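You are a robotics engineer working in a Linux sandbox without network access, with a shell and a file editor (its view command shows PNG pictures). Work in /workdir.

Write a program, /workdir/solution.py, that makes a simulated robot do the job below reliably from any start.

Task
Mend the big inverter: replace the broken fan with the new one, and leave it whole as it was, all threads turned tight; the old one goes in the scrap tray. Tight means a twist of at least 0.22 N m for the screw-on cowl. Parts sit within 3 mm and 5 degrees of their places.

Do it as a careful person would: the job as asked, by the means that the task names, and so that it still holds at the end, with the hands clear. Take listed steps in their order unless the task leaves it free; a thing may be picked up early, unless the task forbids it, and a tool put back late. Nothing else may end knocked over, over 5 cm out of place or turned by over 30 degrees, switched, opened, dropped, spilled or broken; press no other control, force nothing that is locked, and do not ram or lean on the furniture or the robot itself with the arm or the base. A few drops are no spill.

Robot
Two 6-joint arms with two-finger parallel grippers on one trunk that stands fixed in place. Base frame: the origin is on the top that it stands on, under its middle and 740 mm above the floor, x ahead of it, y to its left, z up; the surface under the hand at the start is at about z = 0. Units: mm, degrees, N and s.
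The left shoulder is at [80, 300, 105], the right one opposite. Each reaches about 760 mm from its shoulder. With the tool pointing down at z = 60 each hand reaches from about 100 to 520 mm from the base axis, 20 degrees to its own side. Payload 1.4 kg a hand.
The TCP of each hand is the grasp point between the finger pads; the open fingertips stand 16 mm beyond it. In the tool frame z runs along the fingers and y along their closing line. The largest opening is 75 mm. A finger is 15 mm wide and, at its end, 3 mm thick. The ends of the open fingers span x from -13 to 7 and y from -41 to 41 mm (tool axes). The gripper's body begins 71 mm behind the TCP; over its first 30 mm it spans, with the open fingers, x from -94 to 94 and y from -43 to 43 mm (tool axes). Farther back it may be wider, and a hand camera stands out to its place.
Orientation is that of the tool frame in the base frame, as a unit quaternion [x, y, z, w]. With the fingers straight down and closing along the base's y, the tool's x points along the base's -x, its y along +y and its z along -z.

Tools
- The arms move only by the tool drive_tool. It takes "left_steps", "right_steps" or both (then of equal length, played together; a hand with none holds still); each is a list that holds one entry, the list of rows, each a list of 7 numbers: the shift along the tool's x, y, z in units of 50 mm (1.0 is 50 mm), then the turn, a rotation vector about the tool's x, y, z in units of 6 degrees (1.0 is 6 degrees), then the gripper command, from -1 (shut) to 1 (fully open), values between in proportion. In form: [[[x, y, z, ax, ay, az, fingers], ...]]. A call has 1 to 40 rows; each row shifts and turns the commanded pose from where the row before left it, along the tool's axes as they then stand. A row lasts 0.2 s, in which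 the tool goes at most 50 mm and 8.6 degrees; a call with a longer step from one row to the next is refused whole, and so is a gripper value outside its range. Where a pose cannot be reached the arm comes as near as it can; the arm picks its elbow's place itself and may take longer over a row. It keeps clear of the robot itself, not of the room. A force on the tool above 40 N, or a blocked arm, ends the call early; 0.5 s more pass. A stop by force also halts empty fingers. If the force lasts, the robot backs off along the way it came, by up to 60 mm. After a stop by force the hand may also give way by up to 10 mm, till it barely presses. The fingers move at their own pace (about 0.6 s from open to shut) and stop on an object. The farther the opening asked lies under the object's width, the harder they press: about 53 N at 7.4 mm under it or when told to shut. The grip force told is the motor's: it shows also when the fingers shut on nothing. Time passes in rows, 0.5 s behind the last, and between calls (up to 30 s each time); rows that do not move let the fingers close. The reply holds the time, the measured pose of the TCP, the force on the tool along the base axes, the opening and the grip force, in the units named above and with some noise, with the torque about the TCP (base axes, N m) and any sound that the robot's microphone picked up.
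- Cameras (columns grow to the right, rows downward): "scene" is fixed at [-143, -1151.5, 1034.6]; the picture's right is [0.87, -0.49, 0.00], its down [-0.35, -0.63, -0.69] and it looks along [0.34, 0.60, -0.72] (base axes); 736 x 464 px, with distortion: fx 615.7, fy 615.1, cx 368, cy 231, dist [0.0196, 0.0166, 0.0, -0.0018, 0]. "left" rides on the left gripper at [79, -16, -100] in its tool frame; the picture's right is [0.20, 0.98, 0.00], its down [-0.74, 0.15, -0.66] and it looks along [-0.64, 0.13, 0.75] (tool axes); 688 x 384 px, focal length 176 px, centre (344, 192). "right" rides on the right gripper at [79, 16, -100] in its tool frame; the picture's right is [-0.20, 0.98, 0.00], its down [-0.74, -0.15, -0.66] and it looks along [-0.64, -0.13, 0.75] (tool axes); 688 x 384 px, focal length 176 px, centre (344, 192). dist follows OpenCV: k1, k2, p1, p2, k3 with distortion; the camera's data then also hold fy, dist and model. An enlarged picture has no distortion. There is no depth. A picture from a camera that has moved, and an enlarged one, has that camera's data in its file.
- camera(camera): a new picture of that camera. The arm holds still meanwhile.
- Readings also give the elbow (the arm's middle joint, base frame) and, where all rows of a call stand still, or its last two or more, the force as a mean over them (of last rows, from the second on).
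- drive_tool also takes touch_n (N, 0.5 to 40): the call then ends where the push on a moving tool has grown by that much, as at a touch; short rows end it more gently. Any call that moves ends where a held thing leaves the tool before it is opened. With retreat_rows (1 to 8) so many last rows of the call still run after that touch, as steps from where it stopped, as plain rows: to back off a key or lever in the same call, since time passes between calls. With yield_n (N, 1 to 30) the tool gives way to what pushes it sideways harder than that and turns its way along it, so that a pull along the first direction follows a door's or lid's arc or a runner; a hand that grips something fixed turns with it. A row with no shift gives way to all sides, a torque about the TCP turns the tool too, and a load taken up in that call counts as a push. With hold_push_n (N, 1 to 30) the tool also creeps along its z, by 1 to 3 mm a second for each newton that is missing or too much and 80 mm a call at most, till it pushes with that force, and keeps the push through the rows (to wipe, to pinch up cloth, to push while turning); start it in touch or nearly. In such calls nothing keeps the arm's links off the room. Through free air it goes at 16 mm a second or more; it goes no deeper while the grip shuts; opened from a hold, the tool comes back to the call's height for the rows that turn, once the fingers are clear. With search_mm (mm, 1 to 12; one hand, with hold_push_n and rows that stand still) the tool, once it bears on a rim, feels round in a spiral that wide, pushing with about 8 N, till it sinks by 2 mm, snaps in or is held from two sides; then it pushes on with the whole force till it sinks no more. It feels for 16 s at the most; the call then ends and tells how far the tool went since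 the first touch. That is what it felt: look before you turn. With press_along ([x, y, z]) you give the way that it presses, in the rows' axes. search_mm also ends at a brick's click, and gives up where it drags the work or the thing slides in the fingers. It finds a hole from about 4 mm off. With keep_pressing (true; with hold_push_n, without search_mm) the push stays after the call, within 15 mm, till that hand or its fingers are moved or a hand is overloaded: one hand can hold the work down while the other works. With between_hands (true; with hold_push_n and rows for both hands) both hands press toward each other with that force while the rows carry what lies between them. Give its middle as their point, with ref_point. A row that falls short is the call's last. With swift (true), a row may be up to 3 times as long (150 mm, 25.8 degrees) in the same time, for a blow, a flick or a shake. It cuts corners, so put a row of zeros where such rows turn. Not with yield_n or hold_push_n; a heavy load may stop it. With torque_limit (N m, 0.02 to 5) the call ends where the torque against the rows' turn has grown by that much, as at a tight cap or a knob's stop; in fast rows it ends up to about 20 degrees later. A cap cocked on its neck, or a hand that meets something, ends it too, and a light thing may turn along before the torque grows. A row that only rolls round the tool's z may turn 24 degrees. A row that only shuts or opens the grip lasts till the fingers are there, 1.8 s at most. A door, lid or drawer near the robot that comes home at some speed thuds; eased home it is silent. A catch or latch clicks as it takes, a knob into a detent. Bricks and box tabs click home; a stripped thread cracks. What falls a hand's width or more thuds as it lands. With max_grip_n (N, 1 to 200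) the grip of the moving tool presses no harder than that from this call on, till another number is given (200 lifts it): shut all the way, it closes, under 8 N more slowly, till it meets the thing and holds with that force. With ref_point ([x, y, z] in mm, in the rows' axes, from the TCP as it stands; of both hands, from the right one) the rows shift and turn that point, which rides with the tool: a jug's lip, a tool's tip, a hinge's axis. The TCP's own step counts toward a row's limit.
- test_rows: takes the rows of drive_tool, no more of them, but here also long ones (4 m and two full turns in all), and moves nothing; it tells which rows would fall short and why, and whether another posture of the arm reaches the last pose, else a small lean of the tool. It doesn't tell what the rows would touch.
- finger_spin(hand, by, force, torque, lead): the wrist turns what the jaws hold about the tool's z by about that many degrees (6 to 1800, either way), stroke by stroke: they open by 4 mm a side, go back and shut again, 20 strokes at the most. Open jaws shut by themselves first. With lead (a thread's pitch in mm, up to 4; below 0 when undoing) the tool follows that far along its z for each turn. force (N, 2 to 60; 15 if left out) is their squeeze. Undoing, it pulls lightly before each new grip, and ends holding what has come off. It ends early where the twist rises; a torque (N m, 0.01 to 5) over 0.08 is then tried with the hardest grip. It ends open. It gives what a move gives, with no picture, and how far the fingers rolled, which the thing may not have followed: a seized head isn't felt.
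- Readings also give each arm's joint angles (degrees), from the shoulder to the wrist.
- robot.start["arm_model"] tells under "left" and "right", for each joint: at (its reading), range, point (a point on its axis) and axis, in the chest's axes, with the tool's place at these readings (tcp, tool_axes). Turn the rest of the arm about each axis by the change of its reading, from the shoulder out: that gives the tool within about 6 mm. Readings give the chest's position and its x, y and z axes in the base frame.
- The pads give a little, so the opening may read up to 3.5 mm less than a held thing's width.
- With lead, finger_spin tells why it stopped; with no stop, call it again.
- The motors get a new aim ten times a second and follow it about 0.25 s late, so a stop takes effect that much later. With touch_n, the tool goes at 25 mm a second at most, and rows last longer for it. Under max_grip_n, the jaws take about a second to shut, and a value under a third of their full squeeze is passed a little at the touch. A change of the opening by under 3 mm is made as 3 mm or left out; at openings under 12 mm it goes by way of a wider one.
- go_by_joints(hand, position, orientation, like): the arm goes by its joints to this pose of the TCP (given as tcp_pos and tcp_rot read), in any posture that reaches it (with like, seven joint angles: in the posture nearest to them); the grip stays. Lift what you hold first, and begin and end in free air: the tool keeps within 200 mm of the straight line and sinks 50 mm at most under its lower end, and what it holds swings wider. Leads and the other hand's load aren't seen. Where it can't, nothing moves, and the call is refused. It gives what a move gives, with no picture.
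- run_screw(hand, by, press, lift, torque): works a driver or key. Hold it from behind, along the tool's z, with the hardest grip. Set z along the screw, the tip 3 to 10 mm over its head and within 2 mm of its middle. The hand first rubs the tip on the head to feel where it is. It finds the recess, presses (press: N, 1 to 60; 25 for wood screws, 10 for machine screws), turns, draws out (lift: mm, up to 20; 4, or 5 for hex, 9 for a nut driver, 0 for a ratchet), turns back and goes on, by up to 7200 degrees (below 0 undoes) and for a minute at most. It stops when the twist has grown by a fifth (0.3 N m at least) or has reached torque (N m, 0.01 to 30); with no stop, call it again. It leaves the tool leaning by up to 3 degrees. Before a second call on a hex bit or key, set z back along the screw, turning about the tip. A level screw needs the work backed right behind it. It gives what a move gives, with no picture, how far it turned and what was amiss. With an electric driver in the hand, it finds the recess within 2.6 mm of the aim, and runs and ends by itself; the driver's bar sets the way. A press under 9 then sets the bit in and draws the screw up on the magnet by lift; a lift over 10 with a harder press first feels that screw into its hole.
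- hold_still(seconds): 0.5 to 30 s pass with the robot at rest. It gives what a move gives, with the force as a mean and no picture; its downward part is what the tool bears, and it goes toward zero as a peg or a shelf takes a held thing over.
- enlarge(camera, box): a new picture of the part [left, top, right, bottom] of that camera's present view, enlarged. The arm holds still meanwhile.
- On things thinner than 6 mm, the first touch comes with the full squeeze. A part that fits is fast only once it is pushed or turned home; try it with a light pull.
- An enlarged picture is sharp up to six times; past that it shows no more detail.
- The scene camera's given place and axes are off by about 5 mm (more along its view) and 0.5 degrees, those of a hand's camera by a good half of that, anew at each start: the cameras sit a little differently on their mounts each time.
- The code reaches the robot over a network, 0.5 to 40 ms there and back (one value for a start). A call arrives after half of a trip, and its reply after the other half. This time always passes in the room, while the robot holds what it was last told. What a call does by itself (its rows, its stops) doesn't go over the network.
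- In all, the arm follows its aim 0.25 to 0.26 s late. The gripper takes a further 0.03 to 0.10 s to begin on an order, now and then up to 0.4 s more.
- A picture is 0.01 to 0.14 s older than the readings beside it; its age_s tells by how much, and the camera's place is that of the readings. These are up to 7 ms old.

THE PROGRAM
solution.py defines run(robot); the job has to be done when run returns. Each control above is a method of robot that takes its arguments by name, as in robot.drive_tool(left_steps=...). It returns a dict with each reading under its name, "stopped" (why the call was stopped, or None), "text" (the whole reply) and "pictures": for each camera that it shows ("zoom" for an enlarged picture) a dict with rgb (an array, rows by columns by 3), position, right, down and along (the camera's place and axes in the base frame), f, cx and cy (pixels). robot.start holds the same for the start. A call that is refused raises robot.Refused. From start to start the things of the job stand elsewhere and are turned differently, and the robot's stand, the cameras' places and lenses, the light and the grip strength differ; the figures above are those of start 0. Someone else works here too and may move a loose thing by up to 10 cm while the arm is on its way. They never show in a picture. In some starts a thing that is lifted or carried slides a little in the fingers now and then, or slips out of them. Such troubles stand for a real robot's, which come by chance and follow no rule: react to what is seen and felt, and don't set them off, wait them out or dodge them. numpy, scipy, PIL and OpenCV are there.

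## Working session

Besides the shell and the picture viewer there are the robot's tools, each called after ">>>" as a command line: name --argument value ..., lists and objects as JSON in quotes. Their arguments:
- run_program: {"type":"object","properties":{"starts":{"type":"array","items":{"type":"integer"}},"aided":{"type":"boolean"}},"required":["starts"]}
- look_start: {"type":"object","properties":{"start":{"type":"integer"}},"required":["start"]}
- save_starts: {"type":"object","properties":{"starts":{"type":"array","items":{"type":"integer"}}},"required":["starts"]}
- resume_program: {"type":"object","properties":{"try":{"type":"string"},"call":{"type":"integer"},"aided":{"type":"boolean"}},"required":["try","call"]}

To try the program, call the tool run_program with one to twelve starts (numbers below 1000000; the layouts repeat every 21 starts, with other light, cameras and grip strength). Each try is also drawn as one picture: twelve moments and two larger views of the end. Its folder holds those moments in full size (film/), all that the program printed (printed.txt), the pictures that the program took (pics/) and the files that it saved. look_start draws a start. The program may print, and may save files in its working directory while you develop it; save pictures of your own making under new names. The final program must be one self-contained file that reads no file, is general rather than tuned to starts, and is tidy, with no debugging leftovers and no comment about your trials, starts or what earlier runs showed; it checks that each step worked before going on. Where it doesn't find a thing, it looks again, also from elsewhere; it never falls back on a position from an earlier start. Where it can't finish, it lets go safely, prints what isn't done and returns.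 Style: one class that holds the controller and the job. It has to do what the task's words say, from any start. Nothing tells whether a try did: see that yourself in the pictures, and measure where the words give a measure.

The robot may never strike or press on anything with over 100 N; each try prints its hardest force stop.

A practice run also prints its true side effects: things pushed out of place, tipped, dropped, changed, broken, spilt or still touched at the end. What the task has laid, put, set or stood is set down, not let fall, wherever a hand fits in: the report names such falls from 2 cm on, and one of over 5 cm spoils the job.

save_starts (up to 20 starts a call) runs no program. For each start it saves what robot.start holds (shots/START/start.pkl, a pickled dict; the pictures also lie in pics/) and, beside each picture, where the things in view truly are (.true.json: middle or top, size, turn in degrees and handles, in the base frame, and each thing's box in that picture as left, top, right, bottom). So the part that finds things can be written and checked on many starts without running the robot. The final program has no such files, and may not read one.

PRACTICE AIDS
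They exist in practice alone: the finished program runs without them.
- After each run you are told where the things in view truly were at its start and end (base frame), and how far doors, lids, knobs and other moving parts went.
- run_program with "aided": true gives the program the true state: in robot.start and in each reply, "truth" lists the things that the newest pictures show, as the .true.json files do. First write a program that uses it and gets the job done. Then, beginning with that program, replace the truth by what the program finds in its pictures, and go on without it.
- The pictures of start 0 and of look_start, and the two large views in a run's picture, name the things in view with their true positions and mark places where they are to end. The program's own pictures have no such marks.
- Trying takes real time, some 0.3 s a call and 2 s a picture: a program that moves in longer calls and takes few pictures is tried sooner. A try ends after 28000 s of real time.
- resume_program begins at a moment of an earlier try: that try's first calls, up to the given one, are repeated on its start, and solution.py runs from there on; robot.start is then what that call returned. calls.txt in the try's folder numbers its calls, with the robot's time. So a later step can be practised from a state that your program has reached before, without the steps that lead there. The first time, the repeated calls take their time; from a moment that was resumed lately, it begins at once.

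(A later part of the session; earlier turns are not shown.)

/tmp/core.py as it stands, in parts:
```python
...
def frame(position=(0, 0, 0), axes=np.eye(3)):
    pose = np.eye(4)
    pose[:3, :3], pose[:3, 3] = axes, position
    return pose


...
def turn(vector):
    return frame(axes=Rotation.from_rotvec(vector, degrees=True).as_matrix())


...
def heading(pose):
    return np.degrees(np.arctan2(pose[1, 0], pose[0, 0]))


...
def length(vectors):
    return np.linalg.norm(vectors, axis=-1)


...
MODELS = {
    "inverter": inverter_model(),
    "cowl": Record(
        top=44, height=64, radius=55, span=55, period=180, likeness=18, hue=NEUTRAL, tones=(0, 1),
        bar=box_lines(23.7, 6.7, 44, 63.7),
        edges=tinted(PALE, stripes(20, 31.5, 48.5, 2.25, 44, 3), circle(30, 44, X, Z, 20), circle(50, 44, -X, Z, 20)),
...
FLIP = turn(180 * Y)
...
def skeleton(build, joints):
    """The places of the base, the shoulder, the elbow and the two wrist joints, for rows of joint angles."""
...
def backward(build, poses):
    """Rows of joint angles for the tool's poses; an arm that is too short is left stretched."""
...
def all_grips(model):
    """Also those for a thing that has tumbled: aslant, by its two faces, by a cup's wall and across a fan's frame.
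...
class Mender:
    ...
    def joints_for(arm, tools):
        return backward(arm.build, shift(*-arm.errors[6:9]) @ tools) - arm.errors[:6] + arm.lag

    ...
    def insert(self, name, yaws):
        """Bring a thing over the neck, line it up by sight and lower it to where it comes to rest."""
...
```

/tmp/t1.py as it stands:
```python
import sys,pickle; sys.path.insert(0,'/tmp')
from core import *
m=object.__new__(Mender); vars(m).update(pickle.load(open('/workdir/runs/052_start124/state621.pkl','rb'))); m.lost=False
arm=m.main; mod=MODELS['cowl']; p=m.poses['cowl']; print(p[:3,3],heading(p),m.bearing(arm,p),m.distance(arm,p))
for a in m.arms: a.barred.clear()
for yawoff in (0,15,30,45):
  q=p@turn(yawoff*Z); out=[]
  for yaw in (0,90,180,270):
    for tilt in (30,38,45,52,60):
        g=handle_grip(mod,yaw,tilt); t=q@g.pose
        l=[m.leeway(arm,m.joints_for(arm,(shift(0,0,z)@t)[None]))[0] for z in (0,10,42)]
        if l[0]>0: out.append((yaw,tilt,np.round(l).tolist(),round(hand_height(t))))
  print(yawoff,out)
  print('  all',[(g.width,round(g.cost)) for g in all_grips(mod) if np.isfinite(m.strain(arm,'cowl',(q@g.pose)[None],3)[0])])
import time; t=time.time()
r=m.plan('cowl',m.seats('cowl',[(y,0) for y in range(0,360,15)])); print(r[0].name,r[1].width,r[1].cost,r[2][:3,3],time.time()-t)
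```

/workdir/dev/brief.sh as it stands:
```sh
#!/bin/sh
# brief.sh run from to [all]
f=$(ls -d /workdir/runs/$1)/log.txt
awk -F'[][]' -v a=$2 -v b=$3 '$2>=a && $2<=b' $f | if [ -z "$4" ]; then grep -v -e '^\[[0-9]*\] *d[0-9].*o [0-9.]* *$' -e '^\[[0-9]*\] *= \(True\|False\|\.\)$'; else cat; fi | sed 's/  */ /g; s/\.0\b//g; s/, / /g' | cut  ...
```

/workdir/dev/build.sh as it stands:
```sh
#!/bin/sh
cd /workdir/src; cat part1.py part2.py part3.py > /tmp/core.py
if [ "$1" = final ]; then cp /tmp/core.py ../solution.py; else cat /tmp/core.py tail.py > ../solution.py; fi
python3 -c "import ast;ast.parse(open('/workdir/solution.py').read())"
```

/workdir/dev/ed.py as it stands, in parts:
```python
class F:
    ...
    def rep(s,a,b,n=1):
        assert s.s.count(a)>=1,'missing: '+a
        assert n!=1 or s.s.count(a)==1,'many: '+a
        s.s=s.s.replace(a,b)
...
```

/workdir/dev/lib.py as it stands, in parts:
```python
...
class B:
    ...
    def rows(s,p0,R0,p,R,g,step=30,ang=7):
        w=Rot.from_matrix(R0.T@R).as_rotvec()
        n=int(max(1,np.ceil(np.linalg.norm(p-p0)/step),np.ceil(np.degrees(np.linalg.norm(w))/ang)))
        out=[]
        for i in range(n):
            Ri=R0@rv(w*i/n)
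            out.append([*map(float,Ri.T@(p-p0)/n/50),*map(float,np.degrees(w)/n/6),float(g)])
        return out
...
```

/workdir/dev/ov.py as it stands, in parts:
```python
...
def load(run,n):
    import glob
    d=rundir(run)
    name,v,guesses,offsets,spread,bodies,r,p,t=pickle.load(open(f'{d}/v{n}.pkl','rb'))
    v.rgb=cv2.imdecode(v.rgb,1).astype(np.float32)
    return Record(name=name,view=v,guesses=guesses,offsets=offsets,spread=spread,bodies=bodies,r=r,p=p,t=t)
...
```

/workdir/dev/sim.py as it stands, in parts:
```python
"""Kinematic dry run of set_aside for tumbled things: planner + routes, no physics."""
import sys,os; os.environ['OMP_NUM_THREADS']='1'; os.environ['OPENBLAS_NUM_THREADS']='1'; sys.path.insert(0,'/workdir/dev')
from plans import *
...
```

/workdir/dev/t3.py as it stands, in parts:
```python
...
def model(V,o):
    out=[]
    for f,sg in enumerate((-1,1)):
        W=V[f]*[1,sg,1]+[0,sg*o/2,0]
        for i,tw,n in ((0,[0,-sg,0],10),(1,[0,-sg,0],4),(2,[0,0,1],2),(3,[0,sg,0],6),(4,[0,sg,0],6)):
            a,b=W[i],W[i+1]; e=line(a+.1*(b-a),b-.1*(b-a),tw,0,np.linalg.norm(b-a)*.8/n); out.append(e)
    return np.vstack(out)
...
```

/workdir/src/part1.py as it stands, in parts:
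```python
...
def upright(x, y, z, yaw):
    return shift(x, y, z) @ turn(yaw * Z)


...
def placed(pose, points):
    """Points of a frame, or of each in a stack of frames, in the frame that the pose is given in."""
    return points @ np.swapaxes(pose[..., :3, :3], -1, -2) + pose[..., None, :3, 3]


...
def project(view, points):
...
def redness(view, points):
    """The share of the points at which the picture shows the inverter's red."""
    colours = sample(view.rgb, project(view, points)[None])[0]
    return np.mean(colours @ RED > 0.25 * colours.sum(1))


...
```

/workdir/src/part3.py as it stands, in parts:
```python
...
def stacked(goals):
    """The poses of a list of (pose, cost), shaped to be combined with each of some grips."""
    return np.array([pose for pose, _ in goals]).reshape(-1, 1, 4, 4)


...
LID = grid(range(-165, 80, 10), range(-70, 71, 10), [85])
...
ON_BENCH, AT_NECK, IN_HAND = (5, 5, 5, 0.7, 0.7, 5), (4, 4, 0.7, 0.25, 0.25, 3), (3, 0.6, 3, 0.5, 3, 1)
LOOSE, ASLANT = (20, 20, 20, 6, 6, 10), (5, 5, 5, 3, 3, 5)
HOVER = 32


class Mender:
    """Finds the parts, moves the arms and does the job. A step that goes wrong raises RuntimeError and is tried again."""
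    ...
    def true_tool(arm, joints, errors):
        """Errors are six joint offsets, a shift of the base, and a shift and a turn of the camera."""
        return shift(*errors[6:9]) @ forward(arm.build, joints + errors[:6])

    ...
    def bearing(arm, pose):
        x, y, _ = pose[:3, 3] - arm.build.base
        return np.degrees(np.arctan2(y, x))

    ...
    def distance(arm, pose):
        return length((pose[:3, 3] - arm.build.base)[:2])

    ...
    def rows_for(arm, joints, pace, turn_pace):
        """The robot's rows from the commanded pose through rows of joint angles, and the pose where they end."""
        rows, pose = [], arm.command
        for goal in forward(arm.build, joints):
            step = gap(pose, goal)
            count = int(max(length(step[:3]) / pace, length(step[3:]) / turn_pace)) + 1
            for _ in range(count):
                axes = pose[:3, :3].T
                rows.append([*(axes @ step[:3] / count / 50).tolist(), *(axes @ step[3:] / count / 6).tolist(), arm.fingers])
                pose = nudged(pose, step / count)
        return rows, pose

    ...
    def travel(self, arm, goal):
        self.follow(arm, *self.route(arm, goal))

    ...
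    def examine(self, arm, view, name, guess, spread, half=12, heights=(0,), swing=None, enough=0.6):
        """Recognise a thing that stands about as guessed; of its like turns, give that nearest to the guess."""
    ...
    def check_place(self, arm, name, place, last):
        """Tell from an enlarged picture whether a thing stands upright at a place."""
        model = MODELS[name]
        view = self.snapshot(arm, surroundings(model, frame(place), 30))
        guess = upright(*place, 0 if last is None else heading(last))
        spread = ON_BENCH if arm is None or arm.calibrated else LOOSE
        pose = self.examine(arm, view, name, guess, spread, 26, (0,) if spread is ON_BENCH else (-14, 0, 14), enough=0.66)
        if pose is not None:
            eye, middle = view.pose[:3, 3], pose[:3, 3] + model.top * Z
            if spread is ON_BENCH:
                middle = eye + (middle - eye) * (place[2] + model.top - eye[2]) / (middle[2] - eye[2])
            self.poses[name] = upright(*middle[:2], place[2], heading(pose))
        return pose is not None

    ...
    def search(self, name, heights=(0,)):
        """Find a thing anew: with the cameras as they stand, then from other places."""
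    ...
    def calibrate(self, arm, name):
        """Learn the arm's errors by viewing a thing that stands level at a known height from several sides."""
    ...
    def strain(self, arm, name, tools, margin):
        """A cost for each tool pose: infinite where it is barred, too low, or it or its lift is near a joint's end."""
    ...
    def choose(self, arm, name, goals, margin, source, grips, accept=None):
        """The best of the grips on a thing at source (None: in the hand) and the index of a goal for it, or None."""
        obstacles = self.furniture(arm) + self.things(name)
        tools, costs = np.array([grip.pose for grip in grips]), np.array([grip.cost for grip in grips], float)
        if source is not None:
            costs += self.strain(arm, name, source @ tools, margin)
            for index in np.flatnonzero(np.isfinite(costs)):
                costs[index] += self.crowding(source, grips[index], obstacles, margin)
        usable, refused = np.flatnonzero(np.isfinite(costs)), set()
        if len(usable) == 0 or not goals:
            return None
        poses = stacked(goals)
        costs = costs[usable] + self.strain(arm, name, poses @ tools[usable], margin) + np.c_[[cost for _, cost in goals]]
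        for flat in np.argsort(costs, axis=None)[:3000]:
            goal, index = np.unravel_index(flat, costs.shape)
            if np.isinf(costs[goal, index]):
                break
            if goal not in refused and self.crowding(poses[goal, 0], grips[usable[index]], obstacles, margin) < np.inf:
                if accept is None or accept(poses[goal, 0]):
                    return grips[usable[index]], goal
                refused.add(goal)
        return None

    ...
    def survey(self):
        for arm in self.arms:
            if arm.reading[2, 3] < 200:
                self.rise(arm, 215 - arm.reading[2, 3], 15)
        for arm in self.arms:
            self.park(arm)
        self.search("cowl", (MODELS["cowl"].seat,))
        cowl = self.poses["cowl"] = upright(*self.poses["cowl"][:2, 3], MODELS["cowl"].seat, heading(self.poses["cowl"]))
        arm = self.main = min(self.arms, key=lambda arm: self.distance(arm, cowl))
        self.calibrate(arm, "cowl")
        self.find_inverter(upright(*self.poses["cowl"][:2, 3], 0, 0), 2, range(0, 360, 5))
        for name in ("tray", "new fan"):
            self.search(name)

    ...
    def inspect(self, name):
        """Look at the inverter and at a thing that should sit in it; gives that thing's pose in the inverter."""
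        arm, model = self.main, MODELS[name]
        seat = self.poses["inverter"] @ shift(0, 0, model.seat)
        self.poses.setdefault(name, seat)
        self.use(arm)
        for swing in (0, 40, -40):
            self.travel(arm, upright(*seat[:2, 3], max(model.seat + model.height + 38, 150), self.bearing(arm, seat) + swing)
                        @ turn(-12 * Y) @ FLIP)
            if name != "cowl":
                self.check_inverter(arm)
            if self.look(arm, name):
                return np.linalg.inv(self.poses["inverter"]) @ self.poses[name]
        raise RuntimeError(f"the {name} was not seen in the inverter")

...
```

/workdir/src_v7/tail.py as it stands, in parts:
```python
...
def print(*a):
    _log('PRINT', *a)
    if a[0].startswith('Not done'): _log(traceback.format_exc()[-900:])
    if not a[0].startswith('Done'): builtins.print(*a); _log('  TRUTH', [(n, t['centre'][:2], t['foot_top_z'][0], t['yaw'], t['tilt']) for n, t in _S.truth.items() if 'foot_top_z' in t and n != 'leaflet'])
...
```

```bash
cd /workdir; for r in 025_start46 027_start54 052_start116 052_start126; do grep -h "leant" runs/$r/log.txt | head -2 | sed 's/e \[.*o [0-9.]* //' | cut -c1-260; done; cat > /tmp/t2.py <<'EOF'
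import sys,pickle; sys.path.insert(0,'/tmp')
from core import *
np.set_printoptions(precision=0,suppress=True)
m=object.__new__(Mender); vars(m).update(pickle.load(open('/workdir/runs/052_start125/state527.pkl','rb')))
print(m.main.build)
EOF
python /tmp/t2.py; grep -n "^588\|^587" runs/052_start125/calls.txt | cut -c1-300; sed -n 1,3p runs/052_start125/calls.txt | cut -c1-200; dev/brief.sh 052_start125 583 588 all | cut -c1-150
```

```text
[327]     d1 <213.8 174.0 117.9 y117.2 l18.8> N', 'stops so far: 1, the hardest at 65 N']
[374]       d9 <159.1 237.8 212.2 y-33.4 l24.1> N', 'hardest press of base, trunk or arm so far: 54 N', 'stops so far: 1']
[375]    d9 <161.2 238.2 222.3 y-32.2 l28.2> N', 'hardest press of base, trunk or arm so far: 54 N', 'stops so far: 2']
[196]     d1 <262.9 -51.3 97.7 y-98.1 l76.3> N']
[624]       d8 <264.1 53.5 81.4 y100.2 l71.8> N']
[628]          d5 <256.5 57.6 144.7 y97.5 l69.7> N']
namespace(base=array([  60., -300.,  105.]), links=array([[ 20.,   0.,  -0.],
       [ -0.,   0., 264.],
       [245.,  -0.,  60.],
       [ -0.,  -0., -74.]]), offset=array([ 44.,  -0., 166.]), limits=array([[-148.,  148.],
       [ -88.,  118.],
       [  26.,  175.],
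       [ -88.,   88.],
       [   2.,  178.],
       [-118.,  118.]]))
587:587 973.2 s drive_tool
588:588 974.1 s drive_tool
1 2.0 s drive_tool
2 3.7 s drive_tool
3 5.7 s drive_tool
[583] d12 <116.8 -395.3 119.9 y-16.2 l23.4> e [-3.1 -1.5 -0.4 0.1 1.6 0.2] F [0.5 0.6 0.6] Tz -0.04 o 33.9 
[584] d11 <116.9 -394.5 43.7 y-20.6 l61> e [-3. -0.9 -3.9 -0.3 1.1 1.2] F [0.3 1.6 -0.2] Tz 0.01 o 33.9 
[585] d1 <119.9 -394.1 48.3 y-21.9 l61.9> e [-0.2 -0.1 0.8 0.2 -0.1 0.1] F [1.1 -3.3 -3.3] Tz 0.07 o 33.9 
[585] = True
[585] look right filter 22
[586] t83 filter OK [ 162.7 -340. 21.3] lean 177 axis [ 0. 0. -1.] truth ([167 -337 17] 180)
[586] = True
[587] d2 <120 -391.5 41.6 y-20.8 l68.1> e [ 0.4 0.4 0.2 -0.2 0.1 -0.1] F [0.1 1.7 2.1] Tz 0.05 o 33.9 
[587] lower right <137.3 -373.1 30.6 y-20.4 l70.2>
[588] d2 <121.9 -389 43.1 y-21 l69.7> e [-1. -0.9 4. -0.6 -0.3 -0.3] F [-7 0.5 11.3] Tz 0.02 o 33.9 ['the right forearm leant on something up to 33 N'
```

```bash
cd /workdir; grep -h "leant" runs/052_start116/log.txt runs/052_start126/log.txt | sed 's/e \[[^]]*\]//' | cut -c1-220 | head; dev/brief.sh 052_start116 193 197 all | cut -c1-150;  dev/brief.sh 052_start126 621 625 all | cut -c1-150; cat > /tmp/t2.py <<'EOF'
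import sys,pickle; sys.path.insert(0,'/tmp')
from core import *
np.set_printoptions(precision=0,suppress=True)
import re
def tool(p,y,l,az):
    # heading y, lean l toward azimuth az
    from scipy.optimize import brentq
    return None
m=object.__new__(Mender); vars(m).update(pickle.load(open('/workdir/runs/052_start125/state527.pkl','rb')))
m.poses['filter']=frame([162.7,-340,38.3])@turn(180*Y)
for g in all_grips(MODELS['filter']):
    t=m.poses['filter']@g.pose
    if length(t[:3,3]-(137.3,-373.1,30.6))<14 and g.cost==35:
        j=m.joints_for(m.main,t); print(t[:3,3],heading(t@FLIP),j, skeleton(m.main.build,j)[:,0].tolist().__repr__()[:0], skeleton(m.main.build,j)[:,0].round().tolist())
EOF
python /tmp/t2.py
```

```text
[196]     d1 <262.9 -51.3 97.7 y-98.1 l76.3>  F [1.4, 1.4, 9.8] Tz 0.26 o 60.7  ['the left forearm leant on something, up to 6 N']
[624]       d8 <264.1 53.5 81.4 y100.2 l71.8>  F [8.8, -8.8, 4.6] Tz 0.03 o 18.5  ["right hand out of reach, approached as far as the arm can: row 7 (row 7: the arm would meet the robot's body; short by 6.0 mm and 2.0 de
[628]          d5 <256.5 57.6 144.7 y97.5 l69.7>  F [-0.6, 4.7, -0.7] Tz -0.01 o 18.5  ['the right forearm leant on something, up to 16 N']
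[193] d1 <281.6 -33.5 85.8 y-102.8 l73.1> e [-0.2 -0.2 0.5 0.1 -0. -0.1] F [-0.1 0.3 -0.1] Tz -0.04 o 18 
[194] d8 <261 -45.8 85.7 y-101.9 l73.7> e [18.8 9. 3.4 0.9 -0.4 0.1] F [3 6.4 2.4] Tz -0.02 o 17.8 ["left hand out of reach approached as far as the a
[194] look left cowl 18
[195] t27 cowl OK [291.5 27.6 59. ] lean 91 axis [ 0.9 0.4 -0. ] truth ([293 32 55] 90)
[195] = True
[195] fetch cowl .
[195] plan cowl .
[195] = (left grip(w44 c25 phi90) <322.9 73.7 20.6 y88.2 l22>)
[196] d1 <262.9 -51.3 97.7 y-98.1 l76.3> e [ 2. -6. 12.5 -1.2 -3.2 -1.5] F [1.4 1.4 9.8] Tz 0.26 o 60.7 ['the left forearm leant on something up to 6 
[196] approach left <279.9 32 118.8 y-63.3 l29.6> [-0.5 2.6 31.9]
[621] d5 <281.2 45.2 79.3 y102.5 l72> e [ 2.6 0.8 15. -4.1 -2.3 1.5] F [0.3 3 3.9] Tz -0.01 o 2.5 
[621] = -4.98
[622] d4 <281.4 45.3 81.6 y102.2 l72.4> e [ 0.5 0.1 2.3 -0.4 -0.2 0.1] F [0.5 -6.4 3.2] Tz -0.03 o 2.5 
[623] d1 <281.1 45.1 79.4 y101.9 l72> e [ 0.2 -0.8 -0.5 0.6 0.1 -0.4] F [0.8 -6.7 1.8] Tz 0.02 o 18.5 
[624] d8 <264.1 53.5 81.4 y100.2 l71.8> e [ 20.2 -11.4 5.4 -4.7 0.9 -1.5] F [8.8 -8.8 4.6] Tz 0.03 o 18.5 ["right hand out of reach approached as far 
[624] look right cowl 18
[625] t87 cowl OK [286.6 -13.1 56. ] lean 91 axis [ 0.9 -0.5 -0. ] truth ([292 -12 55] 90)
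[625] = False
[625] search cowl
[ 138. -373.   32.] 127.09019287485633 [[-128.   21.  149.   72.   73.   88.]]  [[60.0, -300.0, 105.0], [48.0, -316.0, 105.0], [-10.0, -391.0, 351.0], [-72.0, -471.0, 120.0], [-32.0, -419.0, 86.0]]
[ 138. -375.   43.] 149.99999999999997 [[-155.  -56.  161.   87.   71.   54.]]  [[60.0, -300.0, 105.0], [42.0, -308.0, 105.0], [240.0, -217.0, 253.0], [11.0, -323.0, 249.0], [25.0, -316.0, 177.0]]
[ 142. -376.   33.] 149.99999999999997 [[-104.   22.  140.   79.   77.   99.]]  [[60.0, -300.0, 105.0], [55.0, -320.0, 105.0], [32.0, -414.0, 350.0], [-1.0, -545.0, 137.0], [15.0, -482.0, 101.0]]
[ 146. -378.   32.] 172.9098071251437 [[-84.  28. 130.  86.  83. 106.]]  [[60.0, -300.0, 105.0], [62.0, -320.0, 105.0], [74.0, -442.0, 339.0], [90.0, -589.0, 135.0], [83.0, -523.0, 102.0]]
[ 146. -378.   32.] -7.090192874856354 [[-65.  35. 122.  85.  65. -66.]]  [[60.0, -300.0, 105.0], [69.0, -318.0, 105.0], [132.0, -454.0, 322.0], [197.0, -592.0, 122.0], [170.0, -533.0, 86.0]]
[ 142. -376.   33.] -30.000000000000036 [[-82.  26. 130.  80.  57. -70.]]  [[60.0, -300.0, 105.0], [63.0, -320.0, 105.0], [79.0, -434.0, 342.0], [101.0, -587.0, 143.0], [92.0, -526.0, 101.0]]
[ 138. -373.   32.] -52.90980712514372 [[-101.   20.  139.   76.   50.  -78.]]  [[60.0, -300.0, 105.0], [56.0, -320.0, 105.0], [38.0, -410.0, 352.0], [10.0, -549.0, 144.0], [22.0, -489.0, 102.0]]
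[ 138. -375.   43.] -30.00000000000003 [[-55. -61. 153.  61.  81. -21.]]  [[60.0, -300.0, 105.0], [71.0, -317.0, 105.0], [-61.0, -127.0, 233.0], [81.0, -330.0, 283.0], [100.0, -357.0, 217.0]]
[ 129. -364.   32.] 142.90980712514371 [[-111.   21.  142.   80.   80.  108.]]  [[60.0, -300.0, 105.0], [53.0, -319.0, 105.0], [20.0, -406.0, 352.0], [-26.0, -526.0, 135.0], [-3.0, -465.0, 102.0]]
[ 129. -364.   32.] -37.090192874856314 [[-88.  29. 133.  78.  59. -62.]]  [[60.0, -300.0, 105.0], [61.0, -320.0, 105.0], [65.0, -446.0, 337.0], [70.0, -581.0, 124.0], [68.0, -517.0, 86.0]]
```

```bash
cd /workdir; grep TRUTH runs/052_start125/log.txt | sed -n 6,7p | cut -c1-500; ls runs/052_start125/film; ls runs/052_start125/pics | awk -F_ '$1>=570 && $1<=610' 
```

```text
[577]   TRUTH [('big inverter', [364.0, -264.0], 0.0, -90.0, 0), ('new fan', [364.0, -309.0], 55.0, 91.0, 0), ('screw-on cowl', [237.0, 114.0], 0.0, 153.0, 0), ('scrap tray', [311.0, -551.0], 0.0, -91.0, 0), ('dust filter', [167.0, -337.0], 0.0, 54.0, 180), ('broken fan', [311.0, -552.0], 4.0, 89.0, 0)]
[594]   TRUTH [('big inverter', [364.0, -264.0], 0.0, -90.0, 0), ('new fan', [364.0, -309.0], 55.0, 91.0, 0), ('screw-on cowl', [237.0, 114.0], 0.0, 153.0, 0), ('scrap tray', [311.0, -551.0], 0.0, -91.0, 0), ('dust filter', [167.0, -336.0], 0.0, 54.0, 180), ('broken fan', [311.0, -552.0], 4.0, 89.0, 0)]
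00_0s.png
01_35s.png
02_68s.png
03_131s.png
04_182s.png
05_302s.png
06_428s.png
07_615s.png
08_806s.png
09_958s.png
10_1120s.png
11_1272s.png
577_zoom.json
577_zoom.png
587_zoom.json
587_zoom.png
593_right.json
593_right.png
597_zoom.json
597_zoom.png
602_zoom.json
602_zoom.png
608_zoom.json
608_zoom.png
```

View /workdir/runs/052_start125/film/09_958s.png

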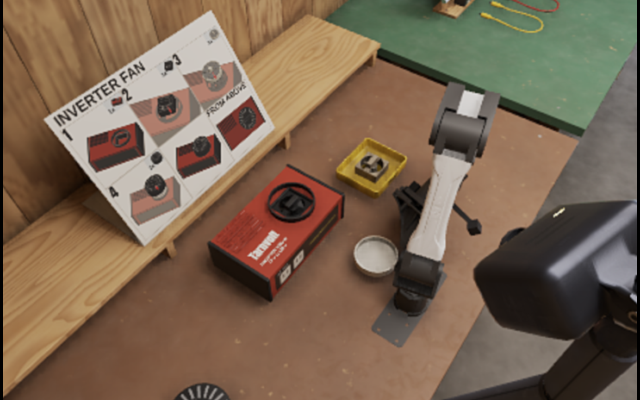

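```bash
cd /workdir; dev/build.sh; awk 'length>120 {print FILENAME":"FNR": "length}' src/part[123].py | tr '\n' ' '; echo; awk 'length>120' src/part[123].py; python -m pyflakes /tmp/core.py 2>&1 | head
```

```text
src/part1.py:305: 122 src/part1.py:429: 121 src/part1.py:440: 124 src/part1.py:480: 121 src/part3.py:85: 122 src/part3.py:226: 125 src/part3.py:243: 121 src/part3.py:478: 122 src/part3.py:507: 126 src/part3.py:572: 122 src/part3.py:604: 122 src/part3.py:605: 124 src/part3.py:712: 122 src/part3.py:729: 130 src/part3.py:1003: 129 src/part3.py:1076: 121 src/part3.py:1100: 125 
    pixels, ahead, aside = (project(view, placed(pose, edges[:, 0] + 0.1 * way)) for way in (0, edges[:, 1], edges[:, 2]))
    """The direction of the picture's sharp edges, whichever side is lighter, as cosine and sine of twice their angle."""
    return pixels, np.c_[across[:, 0] ** 2 - across[:, 1] ** 2, 2 * across.prod(1)], 1 / np.maximum(1 - apart / 5, 0).sum(1)
    """The pose of a thing that lies in any attitude near a guess, or None; of its like turns, that nearest the guess."""
    """Finds the parts, moves the arms and does the job. A step that goes wrong raises RuntimeError and is tried again."""
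                rows.append([*(axes @ step[:3] / count / 50).tolist(), *(axes @ step[3:] / count / 6).tolist(), arm.fingers])
        """Go through rows of joint angles, at most pace mm in a row of the robot's; back off from what stops the arm."""
        pose = self.examine(arm, view, name, guess, spread, 26, (0,) if spread is ON_BENCH else (-14, 0, 14), enough=0.66)
                agreed = any(length(pose[:3, 3] - other[:3, 3]) < 9 and pose[:3, 2] @ other[:3, 2] > 0.99 for other in sights)
            reddest = max((guess @ turn(angle * Z) for angle in turns), key=lambda pose: redness(view, placed(pose, LID)))
        for x, y, z, swing, tilt in ((-25, 0, 68, 0, 20), (0, 0, 42, 50, 20), (0, 0, 42, -50, 20), (-40, 45, 50, -15, 20),
                                     (15, -30, 40, 10, 20), (0, 0, 45, 30, 28), (-20, 0, 55, -30, 15), (0, 20, 45, 60, 15)):
        costs = costs[usable] + self.strain(arm, name, poses @ tools[usable], margin) + np.c_[[cost for _, cost in goals]]
        spare = np.minimum(spare, np.min([length(spots[:, :2] - p[:2]) for p in others + self.avoided], axis=0) - 75 - radius / 2)
        before, start = self.tool(arm) @ arm.held, self.true_tool(arm, backward(arm.build, arm.command) - arm.lag, arm.errors)[0]
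        cowl = self.poses["cowl"] = upright(*self.poses["cowl"][:2, 3], MODELS["cowl"].seat, heading(self.poses["cowl"]))
            self.travel(arm, upright(*seat[:2, 3], max(model.seat + model.height + 38, 150), self.bearing(arm, seat) + swing)
python3.13: No module named pyflakes
```

```bash
cd /workdir; cat > /tmp/e1.py <<'EOF'
import sys; sys.path.insert(0,'/workdir/dev')
from ed import F
with F('part1.py') as f:
    f.rep('''    pixels, ahead, aside = (project(view, placed(pose, edges[:, 0] + 0.1 * way)) for way in (0, edges[:, 1], edges[:, 2]))
''','''    pixels, ahead, aside = (project(view, placed(pose, edges[:, 0] + 0.1 * way))
                            for way in (0, edges[:, 1], edges[:, 2]))
''')
    f.rep('''"""The direction of the picture's sharp edges, whichever side is lighter, as cosine and sine of twice their angle."""''',
          '''"""The direction of sharp edges, whichever side is lighter, as cosine and sine of twice their angle."""''')
    f.rep('''    return pixels, np.c_[across[:, 0] ** 2 - across[:, 1] ** 2, 2 * across.prod(1)], 1 / np.maximum(1 - apart / 5, 0).sum(1)
''','''    ways = np.c_[across[:, 0] ** 2 - across[:, 1] ** 2, 2 * across.prod(1)]
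    return pixels, ways, 1 / np.maximum(1 - apart / 5, 0).sum(1)
''')
    f.rep('''"""The pose of a thing that lies in any attitude near a guess, or None; of its like turns, that nearest the guess."""''',
          '''"""The pose of a thing that lies in any attitude near a guess, or None where it isn't there."""''')
with F('part3.py') as f:
    f.rep('''"""Finds the parts, moves the arms and does the job. A step that goes wrong raises RuntimeError and is tried again."""''',
          '''"""Finds the parts, moves the arms and does the job. A step that fails raises RuntimeError and is tried again."""''')
    f.rep('''                axes = pose[:3, :3].T
                rows.append([*(axes @ step[:3] / count / 50).tolist(), *(axes @ step[3:] / count / 6).tolist(), arm.fingers])
''','''                in_tool_axes = step.reshape(2, 3) @ pose[:3, :3] / count
                rows.append([*(in_tool_axes / [[50], [6]]).ravel().tolist(), arm.fingers])
''')
    f.rep('''"""Go through rows of joint angles, at most pace mm in a row of the robot's; back off from what stops the arm."""''',
          '''"""Go through rows of joint angles, at most pace mm in a row of the robot's; back off from an obstacle."""''')
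    f.rep('''        spread = ON_BENCH if arm is None or arm.calibrated else LOOSE
        pose = self.examine(arm, view, name, guess, spread, 26, (0,) if spread is ON_BENCH else (-14, 0, 14), enough=0.66)
''','''        spread, heights = (ON_BENCH, (0,)) if arm is None or arm.calibrated else (LOOSE, (-14, 0, 14))
        pose = self.examine(arm, view, name, guess, spread, 26, heights, enough=0.66)
''')
    f.rep('''                agreed = any(length(pose[:3, 3] - other[:3, 3]) < 9 and pose[:3, 2] @ other[:3, 2] > 0.99 for other in sights)
''','''                agreed = any(length(pose[:3, 3] - other[:3, 3]) < 9 and pose[:3, 2] @ other[:3, 2] > 0.99
                             for other in sights)
''')
    f.rep('''            reddest = max((guess @ turn(angle * Z) for angle in turns), key=lambda pose: redness(view, placed(pose, LID)))
''','''            guesses = [guess @ turn(angle * Z) for angle in turns]
            reddest = max(guesses, key=lambda pose: redness(view, placed(pose, LID)))
''')
    f.rep('''        for x, y, z, swing, tilt in ((-25, 0, 68, 0, 20), (0, 0, 42, 50, 20), (0, 0, 42, -50, 20), (-40, 45, 50, -15, 20),
                                     (15, -30, 40, 10, 20), (0, 0, 45, 30, 28), (-20, 0, 55, -30, 15), (0, 20, 45, 60, 15)):
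''','''        for x, y, z, swing, tilt in CALIBRATION_VIEWS:
''')
    f.rep('''HOVER = 32
''','''HOVER = 32
CALIBRATION_VIEWS = ((-25, 0, 68, 0, 20), (0, 0, 42, 50, 20), (0, 0, 42, -50, 20), (-40, 45, 50, -15, 20),
                     (15, -30, 40, 10, 20), (0, 0, 45, 30, 28), (-20, 0, 55, -30, 15), (0, 20, 45, 60, 15))
''')
    f.rep('''        poses = stacked(goals)
        costs = costs[usable] + self.strain(arm, name, poses @ tools[usable], margin) + np.c_[[cost for _, cost in goals]]
''','''        poses, goal_costs = stacked(goals), np.c_[[cost for _, cost in goals]]
        costs = costs[usable] + goal_costs + self.strain(arm, name, poses @ tools[usable], margin)
''')
    f.rep('''        spare = np.minimum(spare, np.min([length(spots[:, :2] - p[:2]) for p in others + self.avoided], axis=0) - 75 - radius / 2)
''','''        nearest = cdist(spots[:, :2], np.array(others + self.avoided)[:, :2]).min(1)
        spare = np.minimum(spare, nearest - 75 - radius / 2)
''')
    f.rep('''        before, start = self.tool(arm) @ arm.held, self.true_tool(arm, backward(arm.build, arm.command) - arm.lag, arm.errors)[0]
        axis = frame(self.poses["cowl"][:3, 3])
''','''        before, axis = self.tool(arm) @ arm.held, frame(self.poses["cowl"][:3, 3])
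        start = self.true_tool(arm, backward(arm.build, arm.command) - arm.lag, arm.errors)[0]
''')
    f.rep('''        self.search("cowl", (MODELS["cowl"].seat,))
        cowl = self.poses["cowl"] = upright(*self.poses["cowl"][:2, 3], MODELS["cowl"].seat, heading(self.poses["cowl"]))
        arm = self.main = min(self.arms, key=lambda arm: self.distance(arm, cowl))
        self.calibrate(arm, "cowl")
''','''        seat = MODELS["cowl"].seat
        self.search("cowl", (seat,))
        cowl = self.poses["cowl"] = upright(*self.poses["cowl"][:2, 3], seat, heading(self.poses["cowl"]))
        self.main = min(self.arms, key=lambda arm: self.distance(arm, cowl))
        self.calibrate(self.main, "cowl")
''')
    f.rep('''        for swing in (0, 40, -40):
            self.travel(arm, upright(*seat[:2, 3], max(model.seat + model.height + 38, 150), self.bearing(arm, seat) + swing)
                        @ turn(-12 * Y) @ FLIP)
''','''        height = max(model.seat + model.height + 38, 150)
        for swing in (0, 40, -40):
            self.travel(arm, upright(*seat[:2, 3], height, self.bearing(arm, seat) + swing) @ turn(-12 * Y) @ FLIP)
''')
EOF
python /tmp/e1.py; dev/build.sh; awk 'length>120' src/part[123].py; python /tmp/t1.py | tail -1
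```

```text
right 48 22.0 [ 430.         -551.02696804    0.        ] 0.08005881309509277
```

>>> run_program --starts '[127,128,129,130,131,132,133,134,135,136,137,138]' --aided true

```text
start 127: the program ran to its end; ended at 590 s after 477 calls; force stops 0; side effects: none; picture: runs/053_start127/film.png
truly, at the start (base frame, mm): big inverter middle [332.0, -179.0, 49.0], turned -110.0 degrees; new fan middle [148.0, 126.0, 21.0], turned -136.0 degrees; screw-on cowl middle [317.0, -221.0, 118.0], turned -107.0 degrees; mend scrap top [344.0, -570.0, 4.0], turned -99.0 degrees; leaflet middle [655.0, -217.0, 203.0], turned -90.0 degrees; scrap tray middle [344.0, -570.0, 15.0], turned -99.0 degrees
truly, at the end (base frame, mm): big inverter middle [332.0, -179.0, 49.0], turned -110.0 degrees; screw-on cowl middle [317.0, -221.0, 118.0], turned -66.0 degrees; broken fan middle [347.0, -572.0, 25.0], turned 171.0 degrees; mend scrap top [344.0, -570.0, 4.0], turned -99.0 degrees; scrap tray middle [344.0, -570.0, 15.0], turned -99.0 degrees; leaflet middle [655.0, -217.0, 203.0], turned -90.0 degrees

start 128: the program ran to its end; ended at 412 s after 360 calls; force stops 0; side effects: none; picture: runs/053_start128/film.png
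truly, at the start (base frame, mm): big inverter middle [338.0, -162.0, 49.0], turned -58.0 degrees; new fan middle [451.0, 57.0, 21.0], turned 173.0 degrees; screw-on cowl middle [362.0, -200.0, 118.0], turned -58.0 degrees; mend scrap top [431.0, -522.0, 4.0], turned -104.0 degrees; scrap tray middle [431.0, -522.0, 15.0], turned -104.0 degrees; leaflet middle [650.0, -243.0, 203.0], turned -91.0 degrees
truly, at the end (base frame, mm): big inverter middle [338.0, -162.0, 49.0], turned -58.0 degrees; dust filter middle [522.0, -309.0, 17.0], turned -91.0 degrees; new fan middle [362.0, -200.0, 76.0], turned 122.0 degrees; screw-on cowl middle [256.0, -402.0, 32.0], turned -120.0 degrees; broken fan middle [430.0, -523.0, 25.0], turned -30.0 degrees; mend scrap top [431.0, -522.0, 4.0], turned -104.0 degrees; scrap tray middle [431.0, -522.0, 15.0], turned -104.0 degrees; leaflet middle [650.0, -243.0, 203.0], turned -91.0 degrees
Setback: no grip on the filter was within reach.
Setback: no grip on the filter was within reach.
Setback: no grip on the filter was within reach.
Setback: no grip on the filter was within reach.
Setback: no grip on the filter was within reach.
Setback: no grip on the filter was within reach.
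Setback: no grip on the filter was within reach.
Setback: no grip on the filter was within reach.
Setback: no grip on the filter was within reach.
Setback: no grip on the filter was within reach.
Not done (no grip on the filter was within reach): put the filter back, screw the cowl on tight.

start 129: the program ran to its end; ended at 619 s after 490 calls; force stops 0; side effects: none; picture: runs/053_start129/film.png
truly, at the start (base frame, mm): big inverter middle [300.0, -354.0, 49.0], turned -75.0 degrees; new fan middle [349.0, -87.0, 21.0], turned 113.0 degrees; screw-on cowl middle [312.0, -397.0, 118.0], turned -75.0 degrees; mend scrap top [235.0, -614.0, 4.0], turned -82.0 degrees; scrap tray middle [235.0, -614.0, 15.0], turned -82.0 degrees
truly, at the end (base frame, mm): big inverter middle [300.0, -354.0, 49.0], turned -75.0 degrees; new fan middle [312.0, -397.0, 76.0], turned 105.0 degrees; screw-on cowl middle [312.0, -397.0, 118.0], turned -120.0 degrees; broken fan middle [237.0, -617.0, 25.0], turned -82.0 degrees; mend scrap top [235.0, -614.0, 4.0], turned -82.0 degrees; scrap tray middle [235.0, -614.0, 15.0], turned -82.0 degrees; leaflet middle [633.0, -303.0, 203.0], turned -90.0 degrees

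start 130: the program ran to its end; ended at 587 s after 468 calls; force stops 0; side effects: none; picture: runs/053_start130/film.png
truly, at the start (base frame, mm): big inverter middle [324.0, -163.0, 49.0], turned -51.0 degrees; new fan middle [132.0, 170.0, 21.0], turned -113.0 degrees; screw-on cowl middle [352.0, -197.0, 118.0], turned -51.0 degrees; mend scrap top [334.0, -570.0, 4.0], turned -99.0 degrees; leaflet middle [654.0, -164.0, 203.0], turned -87.0 degrees; scrap tray middle [334.0, -570.0, 15.0], turned -99.0 degrees
truly, at the end (base frame, mm): big inverter middle [324.0, -162.0, 49.0], turned -51.0 degrees; screw-on cowl middle [352.0, -197.0, 118.0], turned -66.0 degrees; broken fan middle [334.0, -572.0, 25.0], turned -10.0 degrees; mend scrap top [334.0, -570.0, 4.0], turned -99.0 degrees; scrap tray middle [334.0, -570.0, 15.0], turned -99.0 degrees

start 131: the program ran to its end; ended at 603 s after 488 calls; force stops 0; side effects: none; picture: runs/053_start131/film.png
truly, at the start (base frame, mm): big inverter middle [356.0, -313.0, 49.0], turned -137.0 degrees; new fan middle [307.0, -90.0, 21.0], turned 26.0 degrees; screw-on cowl middle [323.0, -344.0, 118.0], turned -130.0 degrees; mend scrap top [273.0, -618.0, 4.0], turned -114.0 degrees; leaflet middle [648.0, -319.0, 203.0], turned -89.0 degrees; scrap tray middle [273.0, -618.0, 15.0], turned -114.0 degrees
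truly, at the end (base frame, mm): big inverter middle [356.0, -313.0, 49.0], turned -136.0 degrees; screw-on cowl middle [323.0, -344.0, 118.0], turned -92.0 degrees; broken fan middle [272.0, -619.0, 25.0], turned 156.0 degrees; mend scrap top [273.0, -618.0, 4.0], turned -114.0 degrees; scrap tray middle [273.0, -618.0, 15.0], turned -114.0 degrees; leaflet middle [648.0, -319.0, 203.0], turned -89.0 degrees

start 132: the program ran to its end; ended at 589 s after 490 calls; force stops 0; side effects: none; picture: runs/053_start132/film.png
truly, at the start (base frame, mm): big inverter middle [344.0, -263.0, 49.0], turned -73.0 degrees; new fan middle [334.0, -36.0, 21.0], turned -41.0 degrees; screw-on cowl middle [357.0, -306.0, 118.0], turned -73.0 degrees; mend scrap top [256.0, -532.0, 4.0], turned -81.0 degrees; scrap tray middle [256.0, -532.0, 15.0], turned -81.0 degrees; leaflet middle [658.0, -331.0, 203.0], turned -92.0 degrees
truly, at the end (base frame, mm): big inverter middle [344.0, -264.0, 49.0], turned -73.0 degrees; new fan middle [357.0, -307.0, 76.0], turned -73.0 degrees; screw-on cowl middle [357.0, -307.0, 118.0], turned -88.0 degrees; broken fan middle [256.0, -531.0, 25.0], turned -52.0 degrees; mend scrap top [257.0, -532.0, 4.0], turned -81.0 degrees; scrap tray middle [257.0, -532.0, 15.0], turned -81.0 degrees; leaflet middle [658.0, -331.0, 203.0], turned -92.0 degrees

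start 133: the program ran to its end; ended at 593 s after 490 calls; force stops 0; side effects: none; picture: runs/053_start133/film.png
truly, at the start (base frame, mm): big inverter middle [323.0, -196.0, 49.0], turned -158.0 degrees; new fan middle [133.0, 89.0, 21.0], turned -63.0 degrees; screw-on cowl middle [282.0, -213.0, 118.0], turned -154.0 degrees; mend scrap top [210.0, -457.0, 4.0], turned -124.0 degrees; leaflet middle [657.0, -190.0, 203.0], turned -91.0 degrees; scrap tray middle [210.0, -457.0, 15.0], turned -124.0 degrees
truly, at the end (base frame, mm): big inverter middle [323.0, -196.0, 49.0], turned -158.0 degrees; screw-on cowl middle [282.0, -213.0, 118.0], turned -158.0 degrees; broken fan middle [209.0, -457.0, 25.0], turned 145.0 degrees; mend scrap top [210.0, -457.0, 4.0], turned -124.0 degrees; scrap tray middle [210.0, -457.0, 15.0], turned -124.0 degrees

start 134: the program ran to its end; ended at 590 s after 489 calls; force stops 0; side effects: none; picture: runs/053_start134/film.png
truly, at the start (base frame, mm): big inverter middle [243.0, -153.0, 49.0], turned -78.0 degrees; new fan middle [460.0, 61.0, 21.0], turned -74.0 degrees; screw-on cowl middle [252.0, -197.0, 118.0], turned -77.0 degrees; mend scrap top [435.0, -467.0, 4.0], turned -127.0 degrees; scrap tray middle [435.0, -467.0, 15.0], turned -127.0 degrees; leaflet middle [658.0, -163.0, 203.0], turned -92.0 degrees
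truly, at the end (base frame, mm): big inverter middle [243.0, -153.0, 49.0], turned -78.0 degrees; new fan middle [252.0, -197.0, 76.0], turned -78.0 degrees; screw-on cowl middle [252.0, -197.0, 118.0], turned -63.0 degrees; broken fan middle [436.0, -467.0, 25.0], turned -128.0 degrees; mend scrap top [435.0, -467.0, 4.0], turned -127.0 degrees; scrap tray middle [435.0, -467.0, 15.0], turned -127.0 degrees

start 135: the program ran to its end; ended at 608 s after 481 calls; force stops 0; side effects: none; picture: runs/053_start135/film.png
truly, at the start (base frame, mm): big inverter middle [344.0, -149.0, 49.0], turned -96.0 degrees; new fan middle [99.0, 9.0, 21.0], turned 87.0 degrees; screw-on cowl middle [339.0, -194.0, 118.0], turned -96.0 degrees; mend scrap top [297.0, -566.0, 4.0], turned -53.0 degrees; leaflet middle [645.0, -235.0, 203.0], turned -93.0 degrees; scrap tray middle [297.0, -566.0, 15.0], turned -53.0 degrees
truly, at the end (base frame, mm): big inverter middle [344.0, -149.0, 49.0], turned -96.0 degrees; screw-on cowl middle [339.0, -194.0, 118.0], turned -66.0 degrees; broken fan middle [297.0, -567.0, 25.0], turned 127.0 degrees; mend scrap top [297.0, -566.0, 4.0], turned -53.0 degrees; scrap tray middle [297.0, -566.0, 15.0], turned -53.0 degrees; leaflet middle [645.0, -235.0, 203.0], turned -93.0 degrees

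start 136: the program ran to its end; ended at 643 s after 521 calls; force stops 0; side effects: none; picture: runs/053_start136/film.png
truly, at the start (base frame, mm): big inverter middle [277.0, -156.0, 49.0], turned -162.0 degrees; new fan middle [299.0, 188.0, 21.0], turned -85.0 degrees; screw-on cowl middle [234.0, -170.0, 118.0], turned -162.0 degrees; mend scrap top [422.0, -478.0, 4.0], turned -72.0 degrees; scrap tray middle [422.0, -478.0, 15.0], turned -72.0 degrees; leaflet middle [646.0, -137.0, 203.0], turned -89.0 degrees
truly, at the end (base frame, mm): big inverter middle [277.0, -156.0, 49.0], turned -162.0 degrees; new fan middle [234.0, -170.0, 76.0], turned -162.0 degrees; screw-on cowl middle [234.0, -170.0, 118.0], turned -147.0 degrees; broken fan middle [422.0, -477.0, 25.0], turned 109.0 degrees; mend scrap top [422.0, -478.0, 4.0], turned -72.0 degrees; scrap tray middle [422.0, -478.0, 15.0], turned -72.0 degrees

start 137: the program ran to its end; ended at 804 s after 686 calls; force stops 0; side effects: none; picture: runs/053_start137/film.png
truly, at the start (base frame, mm): big inverter middle [402.0, 321.0, 49.0], turned -89.0 degrees; new fan middle [190.0, 200.0, 21.0], turned 48.0 degrees; screw-on cowl middle [403.0, 276.0, 118.0], turned -89.0 degrees; mend scrap top [414.0, -150.0, 4.0], turned -72.0 degrees; scrap tray middle [414.0, -150.0, 15.0], turned -72.0 degrees
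truly, at the end (base frame, mm): big inverter middle [402.0, 321.0, 49.0], turned -89.0 degrees; dust filter middle [405.0, 276.0, 102.0], turned -89.0 degrees; new fan middle [403.0, 276.0, 76.0], turned 91.0 degrees; screw-on cowl middle [403.0, 276.0, 118.0], turned -89.0 degrees; broken fan middle [416.0, -151.0, 25.0], turned -163.0 degrees; mend scrap top [414.0, -150.0, 4.0], turned -72.0 degrees; scrap tray middle [414.0, -150.0, 15.0], turned -72.0 degrees
Setback: the grip did not suit the goal.

start 138: the program ran to its end; ended at 688 s after 556 calls; force stops 0; side effects: none; picture: runs/053_start138/film.png
truly, at the start (base frame, mm): big inverter middle [359.0, -201.0, 49.0], turned -92.0 degrees; new fan middle [121.0, -170.0, 21.0], turned 103.0 degrees; screw-on cowl middle [358.0, -246.0, 118.0], turned -87.0 degrees; mend scrap top [296.0, -593.0, 4.0], turned -76.0 degrees; scrap tray middle [296.0, -593.0, 15.0], turned -76.0 degrees
truly, at the end (base frame, mm): big inverter middle [359.0, -201.0, 49.0], turned -92.0 degrees; dust filter middle [359.0, -245.0, 102.0], turned -92.0 degrees; new fan middle [358.0, -246.0, 76.0], turned 88.0 degrees; screw-on cowl middle [358.0, -246.0, 118.0], turned -77.0 degrees; broken fan middle [298.0, -594.0, 25.0], turned 104.0 degrees; mend scrap top [296.0, -593.0, 4.0], turned -76.0 degrees; scrap tray middle [296.0, -593.0, 15.0], turned -76.0 degrees; leaflet middle [654.0, -362.0, 203.0], turned -90.0 degrees
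Setback: the new fan was not seen well enough to calibrate the left arm.
```

```bash
cd /workdir; grep -n "filter" runs/053_start128/log.txt | cut -c1-170 | sed -n 1,40p; ls runs/053_start128/film runs/053_start128/state*
```

```text
254:[157] STEP remove_filter real 267s
255:[157] inspect filter
263:[161]  look right filter
264:[162]      v26 filter OK <363.1 -199.2 85.6 y-57.9 l0.3> 0.89 130  truth ([362.0, -200.0], 85.0, -58.0, 0)
267:[162] fetch filter .
268:[162]  plan filter .
275:[166]  look right filter 22
276:[167]      v27 filter OK <362.9 -199.8 86.1 y-57.9 l0.1> 0.88 119  truth ([362.0, -200.0], 85.0, -58.0, 0)
286:[173]  clasp right filter grip(w17 c1 phi10)
291:[177]      v28 filter OK <369.4 -198.5 126.2 y-58.1 l1.8> 0.84 87 ('slid', array([-0.2,  0.2,  0.2, -0.1, -0. , -0.4])) truth ([367.0, -199.0], 124.0, -58.0, 2)
299:[182]      v29 filter OK <457.4 -348.2 72.2 y-89.8 l0.8> 0.85 88 ('slid', array([ 0.,  0., -0., -0.,  0., -0.])) truth ([456.0, -350.0], 70.0, -90.0, 1)
321:[200]   look right filter 18
322:[201]       v30 filter OK <458.3 -349.3 2.1 y-90.1 l0.3> 0.89 128  truth ([458.0, -348.0], 0.0, -90.0, 0)
324:[201] PRINT Done: take the filter out.
515:[329] STEP fit_filter real 475s
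516:[329] insert filter ((-0.20 0) (59.80 30) (119.80 30) (179.80 30) (239.80 30) (299.80 30))
517:[329]  fetch filter .
518:[329]   plan filter ((<363.6 -199.9 85.9 y-58.1 l0.2> 0) (<363.6 -199.9 85.9 y1.9 l0.2> 30) (<363.6 -199.9 85.9 y61.9 l0.2> 30) (<363.6 -199.9 85.9 y121.9 l0.2> 30) (
526:[334]   look right filter 22
527:[335]       v47 filter FAIL <476.0 -333.8 6.6 y-29.0 l0.4> 0.21 27  truth ([522.0, -309.0], 0.0, -91.0, 0)
529:[335]   search filter (0 88)
530:[336]    check_place right filter [ 508. -312.    0.] <458.3 -349.3 2.1 y-90.1 l0.3>
531:[337]        v48 filter OK <522.2 -309.8 1.6 y-31.1 l0.4> 0.85 81  truth ([522.0, -309.0], 0.0, -91.0, 0)
533:[337]   plan filter ((<363.6 -199.9 85.9 y-58.1 l0.2> 0) (<363.6 -199.9 85.9 y1.9 l0.2> 30) (<363.6 -199.9 85.9 y61.9 l0.2> 30) (<363.6 -199.9 85.9 y121.9 l0.2> 30) (
534:[337]    search filter
535:[338]     check_place right filter [ 504. -312.    0.] <524.1 -309.5 0.0 y-91.1 l0.0>
536:[339]         v49 filter OK <522.1 -309.8 1.6 y-91.1 l0.3> 0.89 85  truth ([522.0, -309.0], 0.0, -91.0, 0)
538:[339] PRINT Setback: no grip on the filter was within reach.
539:[339]   TRUTH [('big inverter', [338.0, -162.0], 0.0, -58.0, 0), ('new fan', [362.0, -200.0], 55.0, 122.0, 0), ('screw-on cowl', [256.0, -402.0], 0.0, -120.0, 0), ('s
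540:[339] insert filter ((-0.20 0) (59.80 30) (119.80 30) (179.80 30) (239.80 30) (299.80 30))
541:[339]  fetch filter .
542:[339]   plan filter ((<363.6 -199.9 85.9 y-58.1 l0.2> 0) (<363.6 -199.9 85.9 y1.9 l0.2> 30) (<363.6 -199.9 85.9 y61.9 l0.2> 30) (<363.6 -199.9 85.9 y121.9 l0.2> 30) (
543:[339]    search filter
544:[340]     check_place right filter [ 508. -312.    0.] <524.0 -309.5 0.0 y-91.1 l0.0>
545:[341]         v50 filter OK <522.2 -309.8 1.5 y-91.1 l0.3> 0.92 88  truth ([522.0, -309.0], 0.0, -91.0, 0)
547:[341] PRINT Setback: no grip on the filter was within reach.
548:[341]   TRUTH [('big inverter', [338.0, -162.0], 0.0, -58.0, 0), ('new fan', [362.0, -200.0], 55.0, 122.0, 0), ('screw-on cowl', [256.0, -402.0], 0.0, -120.0, 0), ('s
549:[341] insert filter ((-0.20 0) (59.80 30) (119.80 30) (179.80 30) (239.80 30) (299.80 30))
550:[341]  fetch filter .
551:[341]   plan filter ((<363.6 -199.9 85.9 y-58.1 l0.2> 0) (<363.6 -199.9 85.9 y1.9 l0.2> 30) (<363.6 -199.9 85.9 y61.9 l0.2> 30) (<363.6 -199.9 85.9 y121.9 l0.2> 30) (
runs/053_start128/state0.pkl
runs/053_start128/state157.pkl
runs/053_start128/state201.pkl
runs/053_start128/state241.pkl
runs/053_start128/state329.pkl
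runs/053_start128/state357.pkl
runs/053_start128/state47.pkl

runs/053_start128/film:
00_0s.png
01_21s.png
02_41s.png
03_57s.png
04_86s.png
05_117s.png
06_151s.png
07_194s.png
08_241s.png
09_283s.png
10_351s.png
11_412s.png
```

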